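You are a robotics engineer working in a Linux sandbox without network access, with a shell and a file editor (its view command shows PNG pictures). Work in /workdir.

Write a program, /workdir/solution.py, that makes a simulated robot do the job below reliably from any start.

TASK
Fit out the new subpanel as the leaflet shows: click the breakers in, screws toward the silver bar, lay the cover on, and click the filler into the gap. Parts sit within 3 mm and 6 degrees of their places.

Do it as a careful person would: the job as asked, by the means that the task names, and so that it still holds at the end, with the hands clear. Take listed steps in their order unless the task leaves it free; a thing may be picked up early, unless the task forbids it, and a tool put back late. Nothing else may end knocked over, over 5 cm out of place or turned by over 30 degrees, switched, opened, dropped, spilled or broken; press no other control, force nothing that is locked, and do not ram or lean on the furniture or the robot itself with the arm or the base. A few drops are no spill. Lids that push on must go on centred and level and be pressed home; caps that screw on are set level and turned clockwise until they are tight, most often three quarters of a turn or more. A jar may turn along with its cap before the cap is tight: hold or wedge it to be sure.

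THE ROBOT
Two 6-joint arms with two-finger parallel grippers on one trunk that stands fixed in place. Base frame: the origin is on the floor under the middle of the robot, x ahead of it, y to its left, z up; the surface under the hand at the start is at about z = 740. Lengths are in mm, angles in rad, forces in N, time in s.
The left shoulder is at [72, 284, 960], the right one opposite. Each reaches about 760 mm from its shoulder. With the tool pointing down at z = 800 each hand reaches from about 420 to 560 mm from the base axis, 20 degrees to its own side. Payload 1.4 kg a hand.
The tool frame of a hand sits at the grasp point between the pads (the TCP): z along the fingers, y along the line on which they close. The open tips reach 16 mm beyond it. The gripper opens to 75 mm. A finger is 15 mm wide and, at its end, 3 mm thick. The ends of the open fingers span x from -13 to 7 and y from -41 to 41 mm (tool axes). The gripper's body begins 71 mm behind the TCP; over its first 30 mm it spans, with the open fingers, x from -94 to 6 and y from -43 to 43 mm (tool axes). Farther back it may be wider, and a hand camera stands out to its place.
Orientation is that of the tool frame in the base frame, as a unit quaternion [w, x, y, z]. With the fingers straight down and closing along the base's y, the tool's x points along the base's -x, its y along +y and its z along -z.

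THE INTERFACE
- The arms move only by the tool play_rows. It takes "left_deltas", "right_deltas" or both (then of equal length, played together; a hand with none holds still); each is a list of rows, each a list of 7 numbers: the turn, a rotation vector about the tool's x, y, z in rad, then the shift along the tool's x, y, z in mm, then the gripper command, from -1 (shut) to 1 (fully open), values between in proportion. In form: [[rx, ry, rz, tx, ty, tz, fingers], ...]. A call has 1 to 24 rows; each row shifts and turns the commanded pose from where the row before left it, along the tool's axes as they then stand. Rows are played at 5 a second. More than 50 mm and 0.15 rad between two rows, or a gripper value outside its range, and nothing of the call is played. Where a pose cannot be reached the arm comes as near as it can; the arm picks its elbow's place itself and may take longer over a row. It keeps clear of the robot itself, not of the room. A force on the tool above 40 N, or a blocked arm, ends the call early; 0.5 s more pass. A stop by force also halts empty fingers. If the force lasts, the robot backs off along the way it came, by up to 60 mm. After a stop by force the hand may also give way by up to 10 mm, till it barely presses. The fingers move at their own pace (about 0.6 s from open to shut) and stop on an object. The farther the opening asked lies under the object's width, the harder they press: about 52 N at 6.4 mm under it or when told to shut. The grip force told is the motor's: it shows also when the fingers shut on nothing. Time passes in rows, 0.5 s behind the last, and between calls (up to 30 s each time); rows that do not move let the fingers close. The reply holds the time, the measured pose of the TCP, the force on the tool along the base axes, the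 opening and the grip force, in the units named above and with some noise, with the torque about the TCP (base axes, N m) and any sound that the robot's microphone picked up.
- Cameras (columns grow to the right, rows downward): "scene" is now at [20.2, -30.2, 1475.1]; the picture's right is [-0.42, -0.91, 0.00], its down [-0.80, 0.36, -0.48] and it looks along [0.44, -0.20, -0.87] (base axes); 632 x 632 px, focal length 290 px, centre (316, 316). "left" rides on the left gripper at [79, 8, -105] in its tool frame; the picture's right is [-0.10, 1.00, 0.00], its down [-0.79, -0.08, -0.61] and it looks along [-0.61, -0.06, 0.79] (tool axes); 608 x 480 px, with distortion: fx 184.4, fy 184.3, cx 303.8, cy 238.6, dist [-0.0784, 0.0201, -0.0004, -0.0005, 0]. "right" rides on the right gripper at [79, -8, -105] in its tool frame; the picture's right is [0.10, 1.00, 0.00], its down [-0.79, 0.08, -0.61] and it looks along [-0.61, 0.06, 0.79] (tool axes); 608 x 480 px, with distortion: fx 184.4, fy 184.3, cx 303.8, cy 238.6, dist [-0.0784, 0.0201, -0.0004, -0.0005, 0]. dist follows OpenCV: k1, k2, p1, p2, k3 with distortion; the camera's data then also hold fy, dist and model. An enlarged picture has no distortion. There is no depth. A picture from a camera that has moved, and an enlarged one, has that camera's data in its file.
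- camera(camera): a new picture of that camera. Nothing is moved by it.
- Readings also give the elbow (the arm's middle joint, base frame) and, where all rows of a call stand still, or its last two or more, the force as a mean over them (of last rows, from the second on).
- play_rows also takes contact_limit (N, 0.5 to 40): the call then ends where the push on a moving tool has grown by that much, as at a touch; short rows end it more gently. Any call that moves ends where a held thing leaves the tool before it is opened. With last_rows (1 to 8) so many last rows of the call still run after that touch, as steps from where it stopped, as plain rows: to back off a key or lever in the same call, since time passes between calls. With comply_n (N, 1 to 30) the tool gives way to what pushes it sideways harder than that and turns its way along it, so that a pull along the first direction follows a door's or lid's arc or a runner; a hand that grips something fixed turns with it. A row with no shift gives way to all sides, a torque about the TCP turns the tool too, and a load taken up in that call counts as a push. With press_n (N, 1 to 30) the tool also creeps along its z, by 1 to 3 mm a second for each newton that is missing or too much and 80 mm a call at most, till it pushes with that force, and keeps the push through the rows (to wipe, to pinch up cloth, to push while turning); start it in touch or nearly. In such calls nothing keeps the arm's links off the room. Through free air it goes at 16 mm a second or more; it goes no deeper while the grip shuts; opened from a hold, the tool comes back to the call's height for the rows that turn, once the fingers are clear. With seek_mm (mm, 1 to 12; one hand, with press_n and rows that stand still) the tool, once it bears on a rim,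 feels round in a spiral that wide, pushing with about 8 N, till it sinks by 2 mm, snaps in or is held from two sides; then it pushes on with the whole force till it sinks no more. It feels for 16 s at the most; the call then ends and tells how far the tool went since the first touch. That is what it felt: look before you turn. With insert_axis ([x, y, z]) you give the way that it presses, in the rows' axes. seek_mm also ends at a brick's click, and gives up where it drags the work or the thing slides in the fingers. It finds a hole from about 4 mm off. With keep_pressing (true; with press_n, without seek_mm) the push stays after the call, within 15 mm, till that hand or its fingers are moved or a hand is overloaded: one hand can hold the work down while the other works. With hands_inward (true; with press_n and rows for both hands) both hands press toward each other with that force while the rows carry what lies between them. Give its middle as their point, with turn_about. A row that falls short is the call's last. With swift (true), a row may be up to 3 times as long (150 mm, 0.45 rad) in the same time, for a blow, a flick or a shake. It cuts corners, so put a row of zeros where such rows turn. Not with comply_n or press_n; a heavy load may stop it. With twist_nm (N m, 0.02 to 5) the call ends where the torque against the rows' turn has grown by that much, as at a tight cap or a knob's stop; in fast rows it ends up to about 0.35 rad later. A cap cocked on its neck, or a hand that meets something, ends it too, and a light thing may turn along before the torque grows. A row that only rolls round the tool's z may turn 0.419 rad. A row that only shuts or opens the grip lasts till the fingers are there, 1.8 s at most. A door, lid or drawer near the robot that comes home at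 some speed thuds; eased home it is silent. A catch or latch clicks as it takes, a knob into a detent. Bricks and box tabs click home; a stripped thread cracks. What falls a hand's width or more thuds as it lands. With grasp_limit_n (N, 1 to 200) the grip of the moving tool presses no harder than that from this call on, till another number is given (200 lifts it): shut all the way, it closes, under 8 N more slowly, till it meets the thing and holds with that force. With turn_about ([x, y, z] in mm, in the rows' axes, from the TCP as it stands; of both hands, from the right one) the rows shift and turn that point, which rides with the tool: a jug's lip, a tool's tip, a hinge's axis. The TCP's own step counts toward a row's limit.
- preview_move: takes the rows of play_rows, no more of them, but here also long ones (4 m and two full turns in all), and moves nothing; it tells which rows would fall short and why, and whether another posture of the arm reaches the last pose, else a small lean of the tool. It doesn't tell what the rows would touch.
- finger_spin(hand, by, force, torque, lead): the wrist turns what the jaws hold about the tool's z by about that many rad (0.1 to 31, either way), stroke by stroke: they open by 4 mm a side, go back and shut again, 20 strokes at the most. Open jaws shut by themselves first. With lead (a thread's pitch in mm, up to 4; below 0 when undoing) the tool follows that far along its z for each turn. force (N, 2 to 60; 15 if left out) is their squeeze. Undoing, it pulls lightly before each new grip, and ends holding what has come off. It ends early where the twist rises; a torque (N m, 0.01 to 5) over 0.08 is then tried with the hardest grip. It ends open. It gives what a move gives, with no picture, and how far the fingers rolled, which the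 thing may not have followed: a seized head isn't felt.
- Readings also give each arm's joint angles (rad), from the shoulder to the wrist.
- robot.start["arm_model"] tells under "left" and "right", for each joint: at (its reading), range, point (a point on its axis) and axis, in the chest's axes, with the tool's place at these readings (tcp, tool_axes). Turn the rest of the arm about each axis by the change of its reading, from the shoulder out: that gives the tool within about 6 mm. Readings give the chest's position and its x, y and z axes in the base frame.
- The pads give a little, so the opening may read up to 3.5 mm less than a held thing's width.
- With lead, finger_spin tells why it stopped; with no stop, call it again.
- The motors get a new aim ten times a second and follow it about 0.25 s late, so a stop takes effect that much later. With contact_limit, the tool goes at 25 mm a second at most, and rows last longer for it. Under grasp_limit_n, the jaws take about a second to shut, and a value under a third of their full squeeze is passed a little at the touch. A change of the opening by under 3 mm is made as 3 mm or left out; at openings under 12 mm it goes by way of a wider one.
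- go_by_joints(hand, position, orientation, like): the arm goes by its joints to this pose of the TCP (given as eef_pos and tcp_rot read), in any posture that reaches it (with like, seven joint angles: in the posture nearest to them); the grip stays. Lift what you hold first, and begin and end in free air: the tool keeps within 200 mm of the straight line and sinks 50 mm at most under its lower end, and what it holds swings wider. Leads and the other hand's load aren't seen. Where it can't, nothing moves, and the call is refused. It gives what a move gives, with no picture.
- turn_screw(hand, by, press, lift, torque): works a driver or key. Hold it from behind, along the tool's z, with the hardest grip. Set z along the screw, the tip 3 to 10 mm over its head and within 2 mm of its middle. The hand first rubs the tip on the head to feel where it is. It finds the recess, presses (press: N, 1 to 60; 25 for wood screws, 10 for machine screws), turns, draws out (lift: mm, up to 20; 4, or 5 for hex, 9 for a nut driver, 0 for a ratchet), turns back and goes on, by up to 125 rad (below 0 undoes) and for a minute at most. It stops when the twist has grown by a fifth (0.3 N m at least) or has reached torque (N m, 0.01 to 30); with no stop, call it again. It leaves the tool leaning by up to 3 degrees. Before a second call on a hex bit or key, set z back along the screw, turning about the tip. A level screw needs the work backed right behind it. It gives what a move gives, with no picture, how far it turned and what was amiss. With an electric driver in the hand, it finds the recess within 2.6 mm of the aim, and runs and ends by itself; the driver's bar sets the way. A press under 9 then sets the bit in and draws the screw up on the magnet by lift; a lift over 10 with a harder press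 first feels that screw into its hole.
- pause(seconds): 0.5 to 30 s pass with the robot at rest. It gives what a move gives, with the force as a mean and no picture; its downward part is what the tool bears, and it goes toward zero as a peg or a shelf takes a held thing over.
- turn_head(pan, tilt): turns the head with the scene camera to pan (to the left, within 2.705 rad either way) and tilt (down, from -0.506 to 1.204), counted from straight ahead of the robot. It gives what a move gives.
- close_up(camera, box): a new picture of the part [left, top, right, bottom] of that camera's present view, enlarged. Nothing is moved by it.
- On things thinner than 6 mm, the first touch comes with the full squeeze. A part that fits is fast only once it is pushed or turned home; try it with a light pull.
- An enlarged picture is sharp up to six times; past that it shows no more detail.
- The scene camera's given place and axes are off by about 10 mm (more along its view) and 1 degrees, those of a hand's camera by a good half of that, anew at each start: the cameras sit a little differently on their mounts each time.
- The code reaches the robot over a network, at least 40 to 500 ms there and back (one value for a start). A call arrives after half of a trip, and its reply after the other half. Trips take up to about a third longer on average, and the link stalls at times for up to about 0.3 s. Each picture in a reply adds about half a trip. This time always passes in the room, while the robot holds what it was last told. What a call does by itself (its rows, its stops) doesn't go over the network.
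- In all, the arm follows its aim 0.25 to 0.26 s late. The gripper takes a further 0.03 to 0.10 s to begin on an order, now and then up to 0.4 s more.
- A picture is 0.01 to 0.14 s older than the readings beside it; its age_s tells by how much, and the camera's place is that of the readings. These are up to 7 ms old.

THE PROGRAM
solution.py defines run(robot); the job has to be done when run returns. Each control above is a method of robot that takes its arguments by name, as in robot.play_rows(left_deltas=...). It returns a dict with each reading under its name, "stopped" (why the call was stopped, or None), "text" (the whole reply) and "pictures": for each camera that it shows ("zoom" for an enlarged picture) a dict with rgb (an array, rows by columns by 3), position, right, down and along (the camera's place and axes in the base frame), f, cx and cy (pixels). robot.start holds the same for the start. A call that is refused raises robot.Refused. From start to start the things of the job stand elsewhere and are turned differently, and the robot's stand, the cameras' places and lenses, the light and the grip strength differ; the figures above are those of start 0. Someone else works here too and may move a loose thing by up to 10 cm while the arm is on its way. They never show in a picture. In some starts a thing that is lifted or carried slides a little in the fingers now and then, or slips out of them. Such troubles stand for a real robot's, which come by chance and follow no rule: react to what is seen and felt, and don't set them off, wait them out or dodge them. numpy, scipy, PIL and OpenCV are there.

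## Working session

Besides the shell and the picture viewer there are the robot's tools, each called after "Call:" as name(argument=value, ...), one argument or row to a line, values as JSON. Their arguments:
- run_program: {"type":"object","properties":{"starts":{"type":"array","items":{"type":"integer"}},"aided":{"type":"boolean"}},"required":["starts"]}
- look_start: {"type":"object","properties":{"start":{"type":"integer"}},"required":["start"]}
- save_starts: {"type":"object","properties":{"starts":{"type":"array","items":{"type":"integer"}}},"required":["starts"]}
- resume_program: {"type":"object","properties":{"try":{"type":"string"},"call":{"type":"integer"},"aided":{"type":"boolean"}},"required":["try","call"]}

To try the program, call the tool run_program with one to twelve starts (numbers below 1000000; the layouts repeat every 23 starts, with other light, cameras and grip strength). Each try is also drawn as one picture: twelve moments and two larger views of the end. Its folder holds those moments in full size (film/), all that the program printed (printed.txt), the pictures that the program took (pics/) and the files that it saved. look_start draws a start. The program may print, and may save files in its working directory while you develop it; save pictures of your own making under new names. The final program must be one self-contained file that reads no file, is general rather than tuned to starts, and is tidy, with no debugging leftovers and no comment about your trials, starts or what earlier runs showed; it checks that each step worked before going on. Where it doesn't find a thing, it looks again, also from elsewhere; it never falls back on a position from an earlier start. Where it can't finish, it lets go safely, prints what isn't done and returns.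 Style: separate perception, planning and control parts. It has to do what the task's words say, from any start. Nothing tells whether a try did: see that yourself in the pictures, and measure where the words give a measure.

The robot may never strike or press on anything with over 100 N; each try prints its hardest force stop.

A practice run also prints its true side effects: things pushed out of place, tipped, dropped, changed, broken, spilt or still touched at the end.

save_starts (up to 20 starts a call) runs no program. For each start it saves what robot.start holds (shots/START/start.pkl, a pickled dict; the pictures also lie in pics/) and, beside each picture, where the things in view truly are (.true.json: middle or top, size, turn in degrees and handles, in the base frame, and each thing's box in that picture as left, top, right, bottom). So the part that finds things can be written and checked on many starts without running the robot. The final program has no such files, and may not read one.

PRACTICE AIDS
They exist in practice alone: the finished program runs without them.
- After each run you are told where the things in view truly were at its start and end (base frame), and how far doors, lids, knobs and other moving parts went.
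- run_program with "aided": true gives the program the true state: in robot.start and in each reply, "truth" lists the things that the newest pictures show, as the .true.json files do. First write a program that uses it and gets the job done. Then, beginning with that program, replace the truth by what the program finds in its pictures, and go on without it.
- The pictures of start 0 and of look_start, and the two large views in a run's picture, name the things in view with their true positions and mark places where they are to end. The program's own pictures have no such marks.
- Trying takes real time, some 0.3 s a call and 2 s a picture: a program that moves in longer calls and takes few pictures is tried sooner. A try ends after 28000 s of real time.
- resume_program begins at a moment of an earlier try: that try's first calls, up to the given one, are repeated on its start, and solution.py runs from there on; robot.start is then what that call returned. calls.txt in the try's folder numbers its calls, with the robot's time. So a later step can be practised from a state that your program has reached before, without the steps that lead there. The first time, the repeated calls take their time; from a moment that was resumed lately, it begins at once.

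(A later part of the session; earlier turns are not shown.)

```bash
cd /workdir; cat src/i_plan.py src/j_route.py src/d_parts.py
```

```text
# ======================================================================================
# Planning: clearance and paths
# ======================================================================================

class Obstacles:
    """The table and a set of boxes above it."""

    def __init__(self, blocks):
        self.middles, self.halves, self.axes = (
            np.array([getattr(b, key) for b in blocks], np.float32) for key in ("middle", "half", "axes"))
        self.reach = np.einsum("bij,bj->bi", np.abs(self.axes), self.halves)

    def clearance(self, centres, radii, cap=30.0, table=True):
        """For each row of spheres the least room left, up to the cap."""
        room = np.full(centres.shape[:2], cap, np.float32)
        if table:
            room = np.minimum(room, centres[..., 2] - radii - TABLE)
        flat, room = centres.reshape(-1, 3).astype(np.float32), room.reshape(-1)
        radii = np.broadcast_to(radii, centres.shape[:2]).reshape(-1)
        low, high = (flat - radii[:, None]).min(0) - cap, (flat + radii[:, None]).max(0) + cap
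        for k in np.flatnonzero(((self.middles + self.reach > low) & (self.middles - self.reach < high)).all(1)):
            d = np.abs((flat - self.middles[k]) @ self.axes[k]) - self.halves[k]
            outside = np.maximum(d, 0)
            depth = np.sqrt(np.einsum("pi,pi->p", outside, outside)) + np.minimum(d.max(1), 0)
            room = np.minimum(room, depth - radii)
        return room.reshape(centres.shape[:2]).min(1)

    def room(self, poses, spheres, **options):
        """The same for spheres that ride with each of a stack of poses."""
        centres = spheres[:, :3] @ poses[:, :3, :3].transpose(0, 2, 1) + poses[:, None, :3, 3]
        return self.clearance(centres, spheres[:, 3], **options)


def filled(shape, size=14.0):
    """Spheres that fill a shape's blocks."""
    spheres = []
    for block in shape.blocks:
        radius = min(block.half.min(), size / 2)
        lines = [np.linspace(radius - h, h - radius, 1 + int(np.ceil(2 * (h - radius) / size))) for h in block.half]
        grid = np.stack(np.meshgrid(*lines), -1).reshape(-1, 3)
        spheres.append(np.column_stack([block.middle + grid @ block.axes.T, np.full(len(grid), radius)]))
    return np.concatenate(spheres)


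def joint_line(a, b, step=0.06):
    return a + np.linspace(0, 1, 2 + int(np.abs(b - a).max() / step))[:, None] * (b - a)


def find_path(arm, obstacles, spheres, goal, rng, skip=0, margin=14.0):
    """Tool poses along straight lines in joint space to the goal, or None. The most direct routes may be skipped."""
    start, end = arm.solve(np.array([arm.pose(), goal]))[0]

    def room(line):
        poses = arm.place(line)
        links, radii = link_spheres(arm.solve(poses)[3])
        return np.minimum(obstacles.room(poses, spheres), obstacles.clearance(links, radii))

    ends = np.array([start, end])
    tips, slack = arm.place(ends)[:, :3, 3], room(ends) - 1.5

    def clear(a, b):
        line = joint_line(a, b, 0.03)
        away = np.linalg.norm(arm.place(line)[:, None, :3, 3] - tips, axis=-1)
        return (room(line) >= np.minimum((slack + 0.15 * away).min(1), margin)).all()

    def lifted(q, amount):
        q = q + amount * np.array([0, -0.45, 0.1, 0.05, 0, 0])
        return np.clip(q + max(q[2] - 2.15, 0) * np.array([0, 0.4, -1, 0.4, 0, 0]), *(arm.kin.limits + [0.25, -0.25]).T)

    routes = [[]] + [[lifted(start, a), lifted(end, a)] for a in (0.3, 0.6, 1.0, 1.5)]
    for k in range(150):
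        spread = np.array([0.1, 0.15, 0.25, 0.25, 0.2, 0.3]) * (0.4 + k / 75)
        routes.append([lifted(q + rng.normal(size=6) * spread, rng.uniform(0.2, 1.5)) for q in ends])
    for route in routes[skip:]:
        stops = [start, *route, end]
        if all(clear(a, b) for a, b in zip(stops, stops[1:])):
            line = np.concatenate([joint_line(a, b, 0.09)[1:] for a, b in zip(stops, stops[1:])])
            return [*arm.place(line[:-1]), goal]
    return None
# ======================================================================================
# Planning: grasps, and routes of a part from grasp to grasp by way of the table
# ======================================================================================

BACK_OFF = 35.0


class Grasp:
    """The tool's pose in a part's frame, closing across a block of it."""

    def __init__(self, block, axis, approach, flip, anchor, retreat, others, spare=16.0, margin=1.2):
        closing = np.eye(3)[axis] * (-1 if flip else 1)
        R = np.column_stack([np.cross(closing, approach), closing, approach])
        self.T, self.width = pose(R, anchor - R @ PAD), 2 * block.half[axis]
        self.opening = min(self.width + spare, OPEN)
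        spheres = np.concatenate([hand_spheres(self.width), hand_spheres(self.opening)])
        for _ in range(6):
            room = min((b.depth(apply(self.T, spheres[:, :3])) - spheres[:, 3]).min() for b in others)
            self.T = shifted(self.T, retreat * max(margin - room, 0))
        lines = [[m] if k == axis else np.arange(m - h + 0.5, m + h, 1.0)
                 for k, (m, h) in enumerate(zip(block.middle, block.half))]
        points = np.stack(np.meshgrid(*lines), -1).reshape(-1, 3)
        x, _, z = apply(inv(self.T), points).T
        covered = points[(z < TIP - 1) & (x < 8) & (x > finger_back(z))]
        self.area = np.count_nonzero((z < TIP - 1) & (z > -12) & (x < 8) & (x > finger_back(z)))
        self.footprint = (covered.min(0) + covered.max(0)) / 2 if len(covered) else anchor
        self.penalty, self.sight = 0.0, SIGHT_LINE

    def guarded(self, opening):
        """The spheres that must stay free: the hand's, and its camera's line of sight."""
        return np.concatenate([guarded(opening), self.sight])


def leaning_grasps(block, axis, leans, height, others, spare=16.0, depth=0.0):
    """Grasps across a block from above, leaning about the line on which the fingers close."""
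    sideways = np.eye(3)[1 - axis]
    grasps = []
    for flip, lean in itertools.product((False, True), np.radians(sorted({*leans, *np.negative(leans)}))):
        anchor = np.r_[block.middle[:2], height] + sideways * np.sin(lean) * depth
        grasps.append(Grasp(block, axis, -np.sin(lean) * sideways - np.cos(lean) * EZ, flip, anchor, EZ, others, spare))
    return grasps


def grasps_round(block, axis, others, inset):
    """Grasps across a block from all sides, at its corners and between them."""
    across = np.delete(np.eye(3), axis, 0)
    grasps = []
    for corner in itertools.product((-1, 0, 1), repeat=2):
        outward = np.array(corner) @ across
        for angle, flip in itertools.product(np.radians(range(0, 360, 18)), (False, True)):
            approach = np.array([np.cos(angle), np.sin(angle)]) @ across
            if approach @ unit(outward) < -0.65:
                anchor = block.middle + outward * np.maximum(block.half - inset, 0)
                grasps.append(Grasp(block, axis, approach, flip, anchor, -approach, others, 13.0))
                grasps[-1].penalty = 0.3
    return grasps


def firm(grasps, least, ample):
    for grasp in grasps:
        grasp.penalty += 0.35 * max(0, ample - grasp.area) / (ample - least)
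    return [g for g in grasps if g.area >= least]


def breaker_grasps(shape):
    body, nose, toggle = shape.blocks
    grasps = leaning_grasps(nose, 1, (0, 12, 24, 35), 56, [body, toggle])
    for grasp in grasps:
        grasp.T = shifted(grasp.T, -grasp.footprint[0] * EX)
    grasps += leaning_grasps(nose, 1, (45, 52, 58, 66, 78, 90), 56, [body, toggle], depth=nose.half[0] - 15.5)
    for flip, side, end, lean in itertools.product((False, True), (1, -1), (1, -1), (0, 20, 35, 48)):
        approach = rot_z(side * end * lean) @ (-side * EX)
        anchor = np.array([side * (body.half[0] - 13), end * 27, 26])
        grasps.append(Grasp(body, 2, approach, flip, anchor, end * EY, [nose, toggle], margin=3.0))
        grasps[-1].penalty = 0.2
    return firm(grasps, 95, 130)


def odd_breaker_grasps(shape):
    body, nose, toggle = shape.blocks
    return firm(grasps_round(body, 0, [toggle], 10) + grasps_round(body, 2, [nose, toggle], 9)[::3], 110, 200)


def cover_grasps(shape):
    corners = np.concatenate([b.corners() for b in shape.blocks[4:]])
    collar = Block(*np.stack([corners.min(0), corners.max(0)], 1))
    grasps = leaning_grasps(collar, 1, (0, 12, 24, 33), collar.low[2] + 4, shape.blocks[:4])
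    for grasp in grasps:
        grasp.sight = SIGHT_LINE[:4]
    return firm(grasps, 90, 130)


def filler_grasps(shape):
    plug, flange, handle = shape.blocks
    grasps = [g for axis in (0, 1) for g in leaning_grasps(handle, axis, (0, 12, 24, 35, 45, 52), 15, [flange], 14 - 4 * (1 - axis))]
    return firm(grasps, 45, 80)


def odd_filler_grasps(shape):
    plug, flange, handle = shape.blocks
    grasps = leaning_grasps(handle, 1, (65, 78, 90), 17, [flange], 10)
    return firm(grasps + grasps_round(plug, 0, [handle], 6) + grasps_round(plug, 1, [flange], 6), 40, 90)


def shortfall(value, least, ample):
    """A cost that grows as a margin shrinks, and has no bound under the least one."""
    return np.where(value < least, np.inf, np.maximum(ample - value, 0) ** 2 / (ample - least) ** 2)


def backed(poses, distance):
    return shifted(poses, -distance * poses[..., :3, 2])


def guarded(opening):
    """The hand's spheres, with more to spare round its body than round its fingertips."""
    spheres = hand_spheres(opening)
    spheres[:, 3] += np.clip(-spheres[:, 2] / 25, 0, 4)
    return spheres


def strain(arm, tools, lift=25.0):
    """The cost of working at each of a stack of tool poses, by the arm's reach and joints."""
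    cost = np.zeros(len(tools))
    for poses in (tools, backed(tools, BACK_OFF), raised(tools, lift)):
        alive = np.isfinite(cost)
        if alive.any():
            _, reach, turn, _ = arm.solve(poses[alive])
            cost[alive] = np.maximum(cost[alive], 0.6 * shortfall(reach, 4, 30) + 0.6 * shortfall(turn, 0.05, 0.25))
    return cost


def crowding(arm, obstacles, tools, grasp):
    """The cost of working at each of a stack of tool poses, by the room round hand and arm."""
    wide, shut = grasp.guarded(grasp.opening), grasp.guarded(grasp.width)
    room = np.min([obstacles.room(backed(tools, d), wide) for d in (0, BACK_OFF / 2, BACK_OFF)]
                  + [obstacles.room(raised(tools, h), shut) + 0.5 for h in (0, 12, 30)], 0)
    links = obstacles.clearance(*link_spheres(arm.solve(tools)[3]))
    return 0.8 * shortfall(np.minimum(room, links), 2, 9)


def workable(arm, obstacles, tool, opening):
    """Whether the hand can work at a pose at all, now that things are known more closely than when planned."""
    _, reach, turn, _ = arm.solve(tool[None])
    return reach[0] > 0 and turn[0] > 0 and obstacles.room(tool[None], hand_spheres(opening))[0] > 0


class Holds:
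    """The ways in which either arm may hold a part."""

    def __init__(self, arms, grasps):
        self.holds = [(arm, grasp) for arm in arms for grasp in grasps]

    def holding(self, arm):
        """The costs of the holds for a route that starts with an arm's present one."""
        return np.array([0 if hold == (arm, arm.grasp) else np.inf for hold in self.holds])

    def costs_at(self, T, obstacles, lift=25.0, among=None):
        """The cost of each hold with the part at one pose."""
        costs = np.full(len(self.holds), np.inf)
        for k in range(len(costs)) if among is None else np.flatnonzero(np.isfinite(among)):
            arm, grasp = self.holds[k]
            tool = (T @ grasp.T)[None]
            if tool[0, 2, 2] < -0.2:
                cost = strain(arm, tool, lift)[0] + grasp.penalty
                if np.isfinite(cost):
                    costs[k] = cost + crowding(arm, obstacles, tool, grasp)[0]
        return costs


class Router(Holds):
    """Finds the cheapest series of picks and set-downs that brings a part to a goal."""

    def __init__(self, arms, shape, grasps, rests, spots):
        super().__init__(arms, grasps)
        self.shape, self.body, self.grasps = shape, filled(shape), grasps
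        turned = np.array([pose(rot_z(yaw)) for yaw in range(0, 360, 20)])
        level = Obstacles([Block(sym(1), sym(1), sym(1))])
        self.places, self.strain = [], []
        for rest in (resting(shape, R) for R in rests):
            places = np.concatenate([shifted(turned @ rest, [x, y, 0]) for x, y in spots])
            costs = np.full((len(places), len(self.holds)), np.inf, np.float32)
            for k, (arm, grasp) in enumerate(self.holds):
                room = level.room((rest @ grasp.T)[None], grasp.guarded(grasp.opening))[0]
                near = np.linalg.norm(places[:, :2, 3] - arm.kin.base[:2], axis=1) < 640
                if room >= 2:
                    costs[near, k] = strain(arm, places[near] @ grasp.T) + grasp.penalty + 0.8 * shortfall(room, 2, 9)
            useful = np.isfinite(costs).any(1)
            self.places.append(places[useful])
            self.strain.append(costs[useful])
        self.places, self.strain = np.concatenate(self.places), np.concatenate(self.strain)

    def route(self, start, goal, obstacles, fewest=0):
        """From the costs of the holds at start and goal: the total cost and the (hold, place) steps."""
        free = obstacles.room(self.places, np.array([[*self.shape.middle, 0]]), cap=200, table=False)
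        radius = np.sort(np.ptp(self.shape.corners, axis=0))[1] / 2
        rows = np.flatnonzero(free > radius + 12)
        costs = self.strain[rows] + (0.3 * np.maximum(radius + 90 - free[rows], 0) / 80)[:, None]
        checked = set()
        for _ in range(400):
            to_go, choices = [goal], []
            for _ in range(4):
                leave = costs + to_go[-1]
                via = costs + (leave.min(1) + 1.0)[:, None]
                choices.append((via.argmin(0), leave.argmin(1)))
                to_go.append(via.min(0))
            totals = start + np.array(to_go)
            totals[:fewest] = np.inf
            depth, hold = np.unravel_index(totals.argmin(), totals.shape)
            if not np.isfinite(totals.min()):
                break
            steps = []
            for place_for, hold_for in choices[:depth][::-1]:
                steps.append((hold, place_for[hold]))
                hold = hold_for[place_for[hold]]
            unchecked = [row for _, row in steps if row not in checked]
            if not unchecked:
                return totals.min(), [(k, self.places[rows[row]]) for k, row in steps] + [(hold, None)]
            for row in unchecked:
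                checked.add(row)
                T = self.places[rows[row]]
                fits = obstacles.room(T[None], self.body, table=False)[0] > 15
                costs[row] = np.maximum(costs[row], self.costs_at(T, obstacles, among=costs[row])) if fits else np.inf
        return np.inf, []
# ======================================================================================
# The parts of the job, each in its own frame (z up from its base)
# ======================================================================================

TABLE = 740.0
PITCH, HALF_FIN = 25.4, 0.5
SLOT_FLOOR, SLOT_LINE = 17.0, 15.0
LEAFLET = {1.5: "double", 3: "twenty", 4: "fifteen", 5: "ground fault", 6: "twenty",
           8: "fifteen", 9: "fifteen", 10: "twenty"}
GAP_SLOT = 7
UPRIGHT, ON_SIDE, ON_END, UPSIDE_DOWN = np.eye(3), rot_y(90), rot_x(90), rot_x(180)


def sym(half):
    return (-half, half)


def slot_x(number):
    return (number - 5.5) * PITCH


def resting(shape, R, spot=(0, 0)):
    """The pose in which a shape, turned by R, rests on the table with its middle over a spot."""
    middle, lowest = R @ shape.middle, (shape.corners @ R.T)[:, 2].min()
    return pose(R, [spot[0] - middle[0], spot[1] - middle[1], TABLE - lowest])


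def levelled(shape, T):
    """The pose flat on the table that T is close to, or None."""
    up = np.round(T[2, :3])
    if np.abs(up).sum() != 1:
        return None
    level = resting(shape, T[:3, :3] @ rot(np.cross(up, T[2, :3])), apply(T, shape.middle))
    return level if gap(T, level)[1] < 4 and abs((apply(T, shape.middle) - apply(level, shape.middle))[2]) < 12 else None


def panel_shape():
    """x runs from slot 1 to slot 10, y from the silver bar to the copper bar."""
    X, Y, H, wall = 152.9, 100.3, 69.0, 1.5
    blocks = [Block(sym(X), (-Y, wall - Y), (0, H)), Block(sym(X), (Y - wall, Y), (0, H)),
              Block((-X, wall - X), sym(Y), (0, H)), Block((X - wall, X), sym(Y), (0, H)),
              Block(sym(X), sym(Y), (0, 2), trust=0),
              Block(sym(132), (-28, 56), (2, SLOT_FLOOR), trust=0),
              Block(sym(131), (-30, -25.9), (2, 27), trust=0), Block(sym(131), (55.8, 60), (2, 27), trust=0),
              Block(sym(100.2), (-76.1, -64.1), (2, 15.2), trust=0.7)]
    blocks += [Block((x - 10.9, x + 10.9), (62.3, 85.9), (2, 27.2), trust=0.7) for x in (-40, 40)]
    marks = patch(sym(125.2), (32.8, 51.1), SLOT_FLOOR + 0.1, tint=(3, 1, 0))
    for number in range(1, 11):
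        x = slot_x(number)
        marks += patch((x - 10.8, x + 10.8), (-14.1, 16), SLOT_FLOOR + 0.1, tint=(1, 1, 1))
        blocks.append(Block((x - HALF_FIN, x + HALF_FIN), (34.7, 49.2), (SLOT_FLOOR, 28.8), trust=0.6))
    return Shape(blocks, marks, 5.0)


def breaker_shape(half):
    """x across the poles, y from the screw end to the notched end."""
    blocks = [Block(sym(half), sym(38), (0, 52), bevel=(0.2, 1.2, 0.2)),
              Block(sym(half), sym(21), (52, 64), bevel=(0.4, 1.2, 0.2)),
              Block(sym(half - 6), (-7.4, 1.4), (64, 75), bevel=0.4)]
    marks = []
    for x in ([0] if half < 20 else sym(PITCH / 2)):
        marks += patch((x - 4.5, x + 4.5), -38.05, (29, 39), side=-1)
    return Shape(blocks, marks, 3.0)


def cover_shape():
    """Laid out like the panel beneath it."""
    X, near, far, wall, plate, top = 131.4, -8.9, 39.4, 1.5, 9.5, 21.3
    blocks = [Block(sym(157), (-105, near + wall), (0, plate)), Block(sym(157), (far - wall, 105), (0, plate)),
              Block((-157, wall - X), sym(105), (0, plate)), Block((X - wall, 157), sym(105), (0, plate)),
              Block(sym(X), (near, near + wall), (plate, top)), Block(sym(X), (far - wall, far), (plate, top)),
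              Block((-X, wall - X), (near, far), (plate, top)), Block((X - wall, X), (near, far), (plate, top))]
    return Shape(blocks, patch(sym(86), (-89, -27), plate + 0.1, tint=(1, 0.6, -1.5), trust=1.5), 5.0)


def filler_shape():
    return Shape([Block(sym(12.4), sym(20.9), (0, 10), bevel=(1, 1, 0), trust=0.6), Block(sym(12.4), sym(25), (10, 11.7)),
                  Block(sym(6), sym(12.8), (11.7, 19.7), bevel=0.3, trust=0.5)], spacing=2.0)


def leaflet_shape():
    """The sheet lies in the plane z = 0, with its stand behind it."""
    return Shape([Block(sym(212), (0, 300), (-100, 0), trust=0)], patch(sym(212), (0, 300), 0.1, tint=(1, 1, 1)), 6.0)


def finger_outline(opening):
    """The fingers' outline as the hand's own camera sees it, in the tool frame."""
    line = np.array([(-45.6, 2.13, -34.76), (-16.27, 0.15, -2.26), (-5.81, -0.08, 8.32), (-1.94, -0.08, 11.88),
                     (7.59, 0.04, 12.31), (7.96, 2.83, 13.19), (8.03, 7.83, -14.9), (8.3, 14.47, -31.33),
                     (7.74, 20.87, -45.55)]) + [0, opening / 2, 0]
    facing = np.array([0.6, 0, -0.8])
    marks = [(a * flip, b * flip, facing, 1.0, np.zeros(3))
             for flip in ([1, 1, 1], [1, -1, 1]) for a, b in zip(line, line[1:])]
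    return Shape([Block(sym(1), sym(1), (500, 501), trust=0)], marks, 1.5)
```

```bash
cd /workdir; cat src/h_eyes.py src/k_survey.py src/f_belief.py
```

```text
# ======================================================================================
# Perception: keeping track of things
# ======================================================================================

RESTING = np.r_[0.3, 0.3, 0.4, np.radians([0.3, 0.3, 0.3])]
NO_SOLIDS = np.zeros((0, 6, 4))


def zoom_box(lens, local, least):
    """The part of a picture that holds some points given in the camera's frame."""
    size = np.array([lens.width, lens.height], float)
    pixels = np.clip(lens.pixels(local[local[:, 2] > 0.35 * np.linalg.norm(local, axis=1)]), 0, size)
    if not len(pixels):
        return None
    share = np.clip((np.ptp(pixels, axis=0) / size).max(), least, 0.9)
    middle = np.clip((pixels.min(0) + pixels.max(0)) / 2, share * size / 2, (1 - share / 2) * size)
    return [*(middle - share * size / 2), *(middle + share * size / 2)]


def padded(points, margin):
    return (points[:, None] + margin * np.concatenate([np.eye(3), -np.eye(3)])).reshape(-1, 3)


def calibrate_mount(arm):
    """Find the camera's true place on the hand from the outline of the fingers."""
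    view = arm.snapshot([204, 170, 404, 328])
    view.T, outline = arm.mount_told, finger_outline(arm.read("finger_gap"))
    depths = [pose(None, view.T[:3, 2] * d) for d in range(-18, 19, 3)]
    fit = max((fit_shape(view, outline, T, freedom(6, 0.4), (8, 4, 3), pivot=view.T[:3, 3], prior=np.eye(4))
               for _, T in EdgeMaps(view, 3).best_shifts(outline, depths, 80)[:4]), key=lambda f: f.score)
    if fit.score > 0.6:
        arm.mount = inv(fit.T) @ arm.mount_told
    return fit.score > 0.6


class Eyes:
    """Keeps the belief about the things in step with what the cameras see."""

    def __init__(self, belief, things):
        self.belief, self.things = belief, things
        self.rng = np.random.default_rng(0)

    def screens(self, sensor, view, but):
        """Solids that may hide a thing from a camera."""
        solids = [sensor.screens(view, but)]
        for thing in self.things:
            if thing is not but and thing.anchor is not None:
                solids.append(moved_solids(thing.shape.solids, thing.T, 1.0))
        return np.concatenate(solids)

    def is_free(self, point):
        """Whether a point of the table lies outside the footprints of all known things."""
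        return all(cv2.pointPolygonTest(cv2.convexHull(t.corners[:, :2].astype(np.float32)), point[:2].tolist(), True) < -6
                   for t in self.things if t.anchor is not None)

    def shoot(self, arm, points, margin):
        camera = arm.pose() @ arm.mount
        return arm.snapshot(zoom_box(arm.lens, apply(inv(camera), padded(points, margin)), 0.25))

    def doubt(self, sensor, thing):
        return np.linalg.norm(self.belief.relation(sensor, thing, RESTING)[1][:, :3], 2)

    def best_fit(self, view, shape, T, spread, pivot, solids, slides=()):
        """The best fit within the spread round a pose; slides are tried along a shape that repeats in x."""
        refine = lambda start, reaches: fit_shape(view, shape, start, spread, reaches, solids, pivot, T)
        span = 3.5 * np.linalg.norm(spread[:, :3], 2) * view.f[0] / np.linalg.norm(pivot - view.T[:3, 3])
        starts = [T]
        if span > 8:
            trials = [T] + [nudged(T, x @ spread, pivot) for x in self.rng.normal(size=(24 if span < 60 else 60, 6))]
            starts += [found for _, found in EdgeMaps(view, 3).best_shifts(shape, trials, min(span, 150), solids)[:3]]
        fit = max((refine(start, (8, 4, 3)) for start in starts), key=lambda f: f.merit)
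        if len(slides) and fit.score:
            poses = [shifted(fit.T, fit.T[:3, 0] * d) for d in slides]
            best = poses[Edges(view, shape, fit.T, 0, solids).ratings(poses).argmax()]
            fit = max(fit, refine(best, (3, 2)), key=lambda f: f.merit)
        return fit

    def look(self, sensor, thing, view=None, least=0.4):
        """Find a resting thing near where it is expected. Gives the picture, or None if it is not there."""
        if view is None:
            view = self.shoot(sensor, thing.corners, 20 + 2.5 * self.doubt(sensor, thing))
        solids = self.screens(sensor, view, thing)
        slides = np.arange(-30, 30.1, 0.75) if thing.kind == "panel" else ()
        for last in (False, True):
            H, spread = self.belief.relation(sensor, thing, RESTING)
            fit = self.best_fit(view, thing.shape, thing.T, spread, thing.middle, solids, slides)
            if last or fit.merit < 0.3 or not thing.reconsider(view, fit, solids):
                break
        if fit.merit < least:
            return None
        self.belief.absorb(H, spread, fit.step, fit.information)
        sensor.aim(view)
        thing.examine(view, self.screens(sensor, view, thing))
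        return view

    def choose(self, arm, thing, finds):
        """Of some (worth, pose) finds at one spot, put a thing at the one that a hand's camera bears out best."""
        view = self.shoot(arm, apply(finds[0][1], thing.shape.corners), 45)
        solids, totals = self.screens(arm, view, thing), []
        for worth, T in finds:
            thing.put(T, 8, 5, astray=True)
            fit = self.best_fit(view, thing.shape, T, self.belief.relation(arm, thing, RESTING)[1], thing.middle, solids)
            totals.append(worth + fit.merit)
        T = finds[int(np.argmax(totals))][1]
        level = levelled(thing.shape, T)
        thing.put(T if level is None else level, 8, 5, astray=level is None)
        thing.forget()
        return view if max(totals) > 1.55 else None

    def look_in_hand(self, arm, view=None, doubt=1.0):
        """Find how the load sits between the fingers."""
        shape = arm.load.shape
        if view is None:
            view = self.shoot(arm, apply(arm.pose() @ arm.hold, shape.corners), 15)
        spread = freedom((2 * doubt, 0.4, 2 * doubt), (1, 3 * doubt, 1), view.tool[:3, :3])
        fit = self.best_fit(view, shape, view.tool @ arm.hold, spread, apply(view.tool, PAD),
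                            self.screens(arm, view, arm.load))
        if fit.merit < 0.35:
            return None
        arm.hold = inv(view.tool) @ fit.T
        return view
# ======================================================================================
# Perception: searching the table
# ======================================================================================

def plan_view(tiles):
    """Enlarged pictures joined into one that looks straight down, a pixel to a millimetre of table."""
    eye, width, height = tiles[0].T[:3, 3], 1700, 950
    picture = {"f": eye[2] - TABLE, "cx": 700 - eye[1], "cy": 1100 - eye[0], "position": eye,
               "right": -EY, "down": -EX, "along": -EZ, "rgb": np.zeros((height, width, 3), np.uint8)}
    plan = View(picture)
    corners = np.array([[400, 300], [1200, 300], [1200, 800], [400, 800]], np.float32)
    total, weight = np.zeros((height, width, 3), np.float32), np.full((height, width), 1e-6, np.float32)
    for tile in tiles:
        warp = cv2.getPerspectiveTransform(tile.project(plan.on_plane(corners, TABLE)).astype(np.float32), corners)
        ramp = lambda n: np.minimum(np.arange(n), np.arange(n)[::-1]).astype(np.float32) ** 2
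        feather = cv2.warpPerspective(np.minimum.outer(ramp(tile.height), ramp(tile.width)), warp, (width, height))
        total += feather[..., None] * cv2.warpPerspective(tile.rgb, warp, (width, height), flags=cv2.INTER_CUBIC)
        weight += feather
    return View({**picture, "rgb": (total / weight[..., None]).astype(np.uint8)})


def distinct(points, distance):
    """Indices of the points that lie apart from all earlier ones."""
    kept = []
    for k, point in enumerate(points):
        if all(np.linalg.norm((point - points[j])[:2]) > distance for j in kept):
            kept.append(k)
    return kept


def cells(xs, ys):
    return list(itertools.product(xs, ys))


class Survey:
    """One search of a plan view. What is accounted for is erased, so that the rest stands out."""

    NEAREST, POOR, GOOD = 200, 0.48, 0.62

    def __init__(self, eyes, sensor, picture, plan, small_cells, span):
        self.eyes, self.sensor, self.picture, self.view = eyes, sensor, picture, plan
        self.coarse, self.fine = EdgeMaps(plan, 5), EdgeMaps(plan, 3)
        self.small_cells, self.span = small_cells, span

    @classmethod
    def of_table(cls, eyes, head, arms):
        plan = plan_view(head.tiles())
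        head.aim(plan)
        survey = cls(eyes, head, plan, plan, cells((280, 490, 700), range(-800, 600, 200)), 120)
        for arm in arms:
            survey.erase(padded(apply(arm.pose(), hand_spheres(OPEN)[:, :3]), 45))
        return survey

    @classmethod
    def of_spot(cls, eyes, arm, point):
        picture, steps = eyes.shoot(arm, point[None], 190), np.array([-100, 0, 100])
        survey = cls(eyes, arm, picture, plan_view([picture]), cells(point[0] + steps, point[1] + steps), 60)
        for side in np.split(apply(picture.tool, hand_spheres(arm.read("finger_gap"))[:2 * len(FINGER), :3]), 2):
            survey.erase(padded(side, 8))
        for thing in eyes.things:
            if thing.anchor is not None:
                survey.erase(padded(thing.corners, 2))
        return survey

    def erase(self, points):
        self.coarse.erase(points)
        self.fine.erase(points)

    def screens(self):
        return self.eyes.screens(self.sensor, self.picture, None)

    def confirm(self, thing):
        """Whether a thing is where it is believed to be."""
        if self.eyes.look(self.sensor, thing, self.picture) is None:
            return False
        self.erase(padded(thing.corners, 0 if isinstance(thing, Breaker) else 3))
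        return True

    def sweep(self, maps, shape, rest, headings, centres, span):
        """Likely poses of a shape round some spots of the table, best first."""
        found = []
        for x, y in centres:
            poses = [shifted(spun(rest, shape.middle, h), [x, y, 0]) for h in headings]
            found += maps.best_shifts(shape, poses, span, None, EZ)[:5]
        poses = [T for _, T in sorted(found, key=lambda f: -f[0])]
        return [poses[k] for k in distinct([apply(T, shape.middle) for T in poses], 30)]

    def polish(self, shape, poses, span):
        """The best fit on the table near any of some poses."""
        solids = self.screens()
        fits = [fit_shape(self.view, shape, T, freedom((8, 8, 1.5), (0.5, 0.5, 5)), (7, 4, 3), solids)
                for _, T in self.fine.best_shifts(shape, poses, span, solids, EZ)[:2]]
        if not fits:
            return 0.0, poses[0]
        fit = max(fits, key=lambda f: f.score)
        turn = twist_between(poses[0], fit.T, np.zeros(3))
        level = spun(poses[0], shape.middle, heading(rot(turn[3:])[:, 0]))
        return fit.quality, shifted(level, (apply(fit.T, shape.middle) - apply(level, shape.middle)) * [1, 1, 0])

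    def find_large(self, thing):
        rest = pose(None, TABLE * EZ)
        poses = self.sweep(self.coarse, thing.shape, rest, range(0, 360, 6), cells((400, 680), range(-800, 600, 300)), 180)
        turns = [a + b for a in (0, -4, -2, 2, 4) for b in (0, 180)]
        fits = [self.polish(thing.shape, [spun(T, thing.shape.middle, a) for a in turns], 25) for T in poses[:4]]
        self.adopt(thing, max(fits, key=lambda f: f[0])[1])

    def find_leaflet(self, thing):
        rest = pose(rot_z(-90) @ rot_x(64), TABLE * EZ)
        poses = self.sweep(self.coarse, thing.shape, rest, range(-18, 19, 3), cells([750], range(-800, 600, 300)), 180)
        fits = [self.polish(thing.shape, [spun(T, thing.shape.middle, a) for a in (0, -2, 2)], 25) for T in poses[:4]]
        score, T = max(fits, key=lambda f: f[0])
        if score > 0.35:
            thing.put(T, 20, 3)
            self.erase(thing.corners)

    def adopt(self, thing, T):
        thing.put(T, 20, 5)
        thing.forget()
        if not self.confirm(thing):
            thing.lose()

    def small_fits(self, shapes, rests, limit):
        """For likely spots one after the other, the best score, shape and pose."""
        lists = [self.sweep(self.fine, shapes[0], resting(shapes[0], R), range(0, 360, 15), self.small_cells, self.span)
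                 for R in rests[:2]]
        spots = [apply(T, shapes[0].middle) for rank in itertools.zip_longest(*lists) for T in rank if T is not None]
        spots = [spot for spot in spots if spot[0] > self.NEAREST]
        for k in distinct(spots, 25)[:limit]:
            guesses = []
            for shape, R in itertools.product(shapes, rests):
                poses = [spun(resting(shape, R, spots[k]), shape.middle, h) for h in range(0, 360, 12)]
                guesses += [(score, shape, T) for score, T in self.fine.best_shifts(shape, poses, 36, None, EZ)[:1]]
            best = sorted(guesses, key=lambda g: -g[0])[:3]
            fits = [(*self.polish(shape, [spun(T @ end, shape.middle, a) for a in (0, -5, 5)], 9), shape)
                    for score, shape, T in best if score > 0.2 for end in (np.eye(4), HALF_TURN)]
            fits = [(score, T, shape) for score, T, shape in fits if self.eyes.is_free(apply(T, shape.middle))]
            if fits:
                yield max(fits, key=lambda f: f[0])

    def find_breakers(self, breakers):
        """Find as many breakers as are missing and tell their kinds apart. Gives those in doubt."""
        shapes, found = sorted({b.shape for b in breakers}, key=lambda s: s.blocks[0].half[0]), []
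        solids, doubtful = self.screens(), []
        for score, T, shape in self.small_fits(shapes, (ON_SIDE, UPRIGHT, ON_END), 70):
            twin, twin_score = best_twin(self.view, shape, T, solids)
            if twin_score > score + 0.02:
                score, T = max((score, T), self.polish(shape, [T @ twin], 6), key=lambda f: f[0])
            if score > self.POOR:
                found = sorted(found + [(score, T, shape)], key=lambda f: -f[0])
                found = [found[k] for k in distinct([apply(T, s.middle) for _, T, s in found], 35)][:len(breakers)]
            if score > self.GOOD:
                middle = apply(T, shape.middle)
                self.erase(middle + 0.9 * (apply(T, shape.corners) - middle))
            if sum(f[0] > self.GOOD for f in found) == len(breakers):
                break
        costs = [colour_misfits(self.view, shape, T, solids)[b.kind] + 9 * (shape is not b.shape)
                 for _, T, shape in found for b in breakers]
        for i, k in zip(*linear_sum_assignment(np.reshape(costs, (len(found), len(breakers))))):
            score, T, shape = found[i]
            self.adopt(breakers[k], resting(breakers[k].shape, T[:3, :3], apply(T, shape.middle)))
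            if score < self.GOOD:
                doubtful.append(breakers[k])
        return doubtful

    def find_filler(self, filler):
        solids, best = self.screens(), (self.POOR, None)
        for score, T, shape in self.small_fits([filler.shape], (UPRIGHT, ON_SIDE, UPSIDE_DOWN), 60):
            body, ground = body_tones(self.view, shape, T, solids)
            if np.mean(body - ground) < -0.3 and score > best[0]:
                best = (score, T)
            if best[0] > self.GOOD + 0.05:
                break
        if best[1] is not None:
            self.adopt(filler, best[1])
        return [filler] if best[0] < self.GOOD else []

    def find_small(self, things):
        """Find some breakers and the filler. Gives those that were found but are in doubt."""
        breakers = [t for t in things if isinstance(t, Breaker)]
        doubtful = self.find_breakers(breakers) if breakers else []
        for thing in things:
            if thing.kind == "filler":
                doubtful += self.find_filler(thing)
        return [t for t in doubtful if t.anchor is not None]
# ======================================================================================
# Perception: what is believed about the places of things and the errors of the readings
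# ======================================================================================

class Belief:
    """One Gaussian over all unknowns; each owner keeps the indices of its own."""

    def __init__(self):
        self.mean, self.cov = np.zeros(0), np.zeros((0, 0))

    def add(self, spreads, mean=0.0):
        part = np.arange(len(spreads)) + len(self.mean)
        self.mean, self.cov = np.pad(self.mean, (0, len(part))), np.pad(self.cov, (0, len(part)))
        self.fade(part, 0.0, spreads)
        self.mean[part] = mean
        return part

    def fade(self, part, keep, spreads):
        """Keep only a share of what was known about some unknowns."""
        self.mean[part] *= keep
        self.cov[part] *= keep
        self.cov[:, part] *= keep
        self.cov[part, part] += (1 - keep ** 2) * np.square(spreads)

    def relation(self, sensor, thing, noise):
        """How the thing's pose as seen by the sensor depends on the unknowns, and its freedom."""
        H = np.zeros((6, len(self.mean)))
        H[:, sensor.part] = -sensor.errors(thing.middle)
        H[:, thing.part] = np.eye(6)
        return H, np.linalg.cholesky(H @ self.cov @ H.T + np.diag(np.square(noise))).T

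    def absorb(self, H, spread, step, information):
        """Take in a fit that was made with the freedom that relation gave."""
        gain = self.cov @ H.T @ np.linalg.inv(spread)
        self.mean += gain @ step
        self.cov -= gain @ (np.eye(6) - np.linalg.inv(information)) @ gain.T


class Thing:
    """Something that rests level on the table, or else lies astray in any pose. Its place is unknown until it is put."""

    def __init__(self, belief, kind, shape):
        self.belief, self.kind, self.shape = belief, kind, shape
        self.part, self.anchor, self.lost_near, self.astray = belief.add(np.zeros(6)), None, None, False

    def spreads(self, shift, turn):
        return np.repeat([shift, np.radians(turn)], 3) * (1 if self.astray else np.array([1, 1, 0, 0, 0, 1]))

    def put(self, T, shift=20.0, turn=8.0, astray=False):
        self.anchor, self.astray = T, astray
        self.belief.fade(self.part, 0.0, self.spreads(shift, turn))

    def lose(self, near=None):
        self.anchor, self.lost_near = None, self.lost_near if near is None else near

    def loosen(self, shift, turn):
        self.belief.cov[self.part, self.part] += self.spreads(shift, turn) ** 2

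    @property
    def T(self):
        return nudged(self.anchor, self.belief.mean[self.part], apply(self.anchor, self.shape.middle))

    @property
    def middle(self):
        return apply(self.T, self.shape.middle)

    @property
    def corners(self):
        return apply(self.T, self.shape.corners)

    def forget(self):
        """Drop what was learnt by reconsider and examine."""

    def reconsider(self, view, fit, solids):
        """Change over to a look-alike pose if that suits the pictures better. Gives whether it did."""
        return False

    def examine(self, view, solids):
        """Learn from a picture what its outline does not tell."""


def best_twin(view, shape, T, solids, level=True):
    """Of the turns that leave a breaker's body in place but not its nose, the one that fits best, and its score."""
    body, lowest = shape.blocks[0], lambda P: apply(P, shape.corners)[:, 2].min()
    turns = [rot_x(180)] + ([rot_y(90), rot_y(-90)] if body.half[0] > 20 else [])
    twins = [pose(R, body.middle - R @ body.middle) for R in turns]
    return max([(twin, fit_shape(view, shape, T @ twin, freedom(1, 1), (4, 3), solids).score) for twin in twins
                if not level or lowest(T @ twin) > lowest(T) - 3], key=lambda entry: entry[1], default=(None, 0.0))


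class Breaker(Thing):
    """Its colours tell its kind. Its two ends look alike but for the toggle, which sits nearer to the screw."""

    def __init__(self, belief, kind, shape):
        super().__init__(belief, kind, shape)
        self.forget()

    def forget(self):
        self.sure_of_nose, self.sure_of_ends, self.misfits = 0.02, 0.0, dict.fromkeys(COLOURS, 0.0)

    def reconsider(self, view, fit, solids):
        twin, score = best_twin(view, self.shape, fit.T, solids, not self.astray)
        self.sure_of_nose = min(self.sure_of_nose + fit.score - score, 0.4)
        if self.sure_of_nose >= 0:
            return False
        self.anchor = self.anchor @ twin
        self.forget()
        return True

    def examine(self, view, solids):
        self.sure_of_ends += read_toggle(view, self.shape, self.T, solids)[1]
        if self.sure_of_ends < 0:
            self.anchor, self.sure_of_ends = self.anchor @ HALF_TURN, -self.sure_of_ends
        if not self.astray:
            for kind, misfit in colour_misfits(view, self.shape, self.T, solids).items():
                self.misfits[kind] += misfit
```

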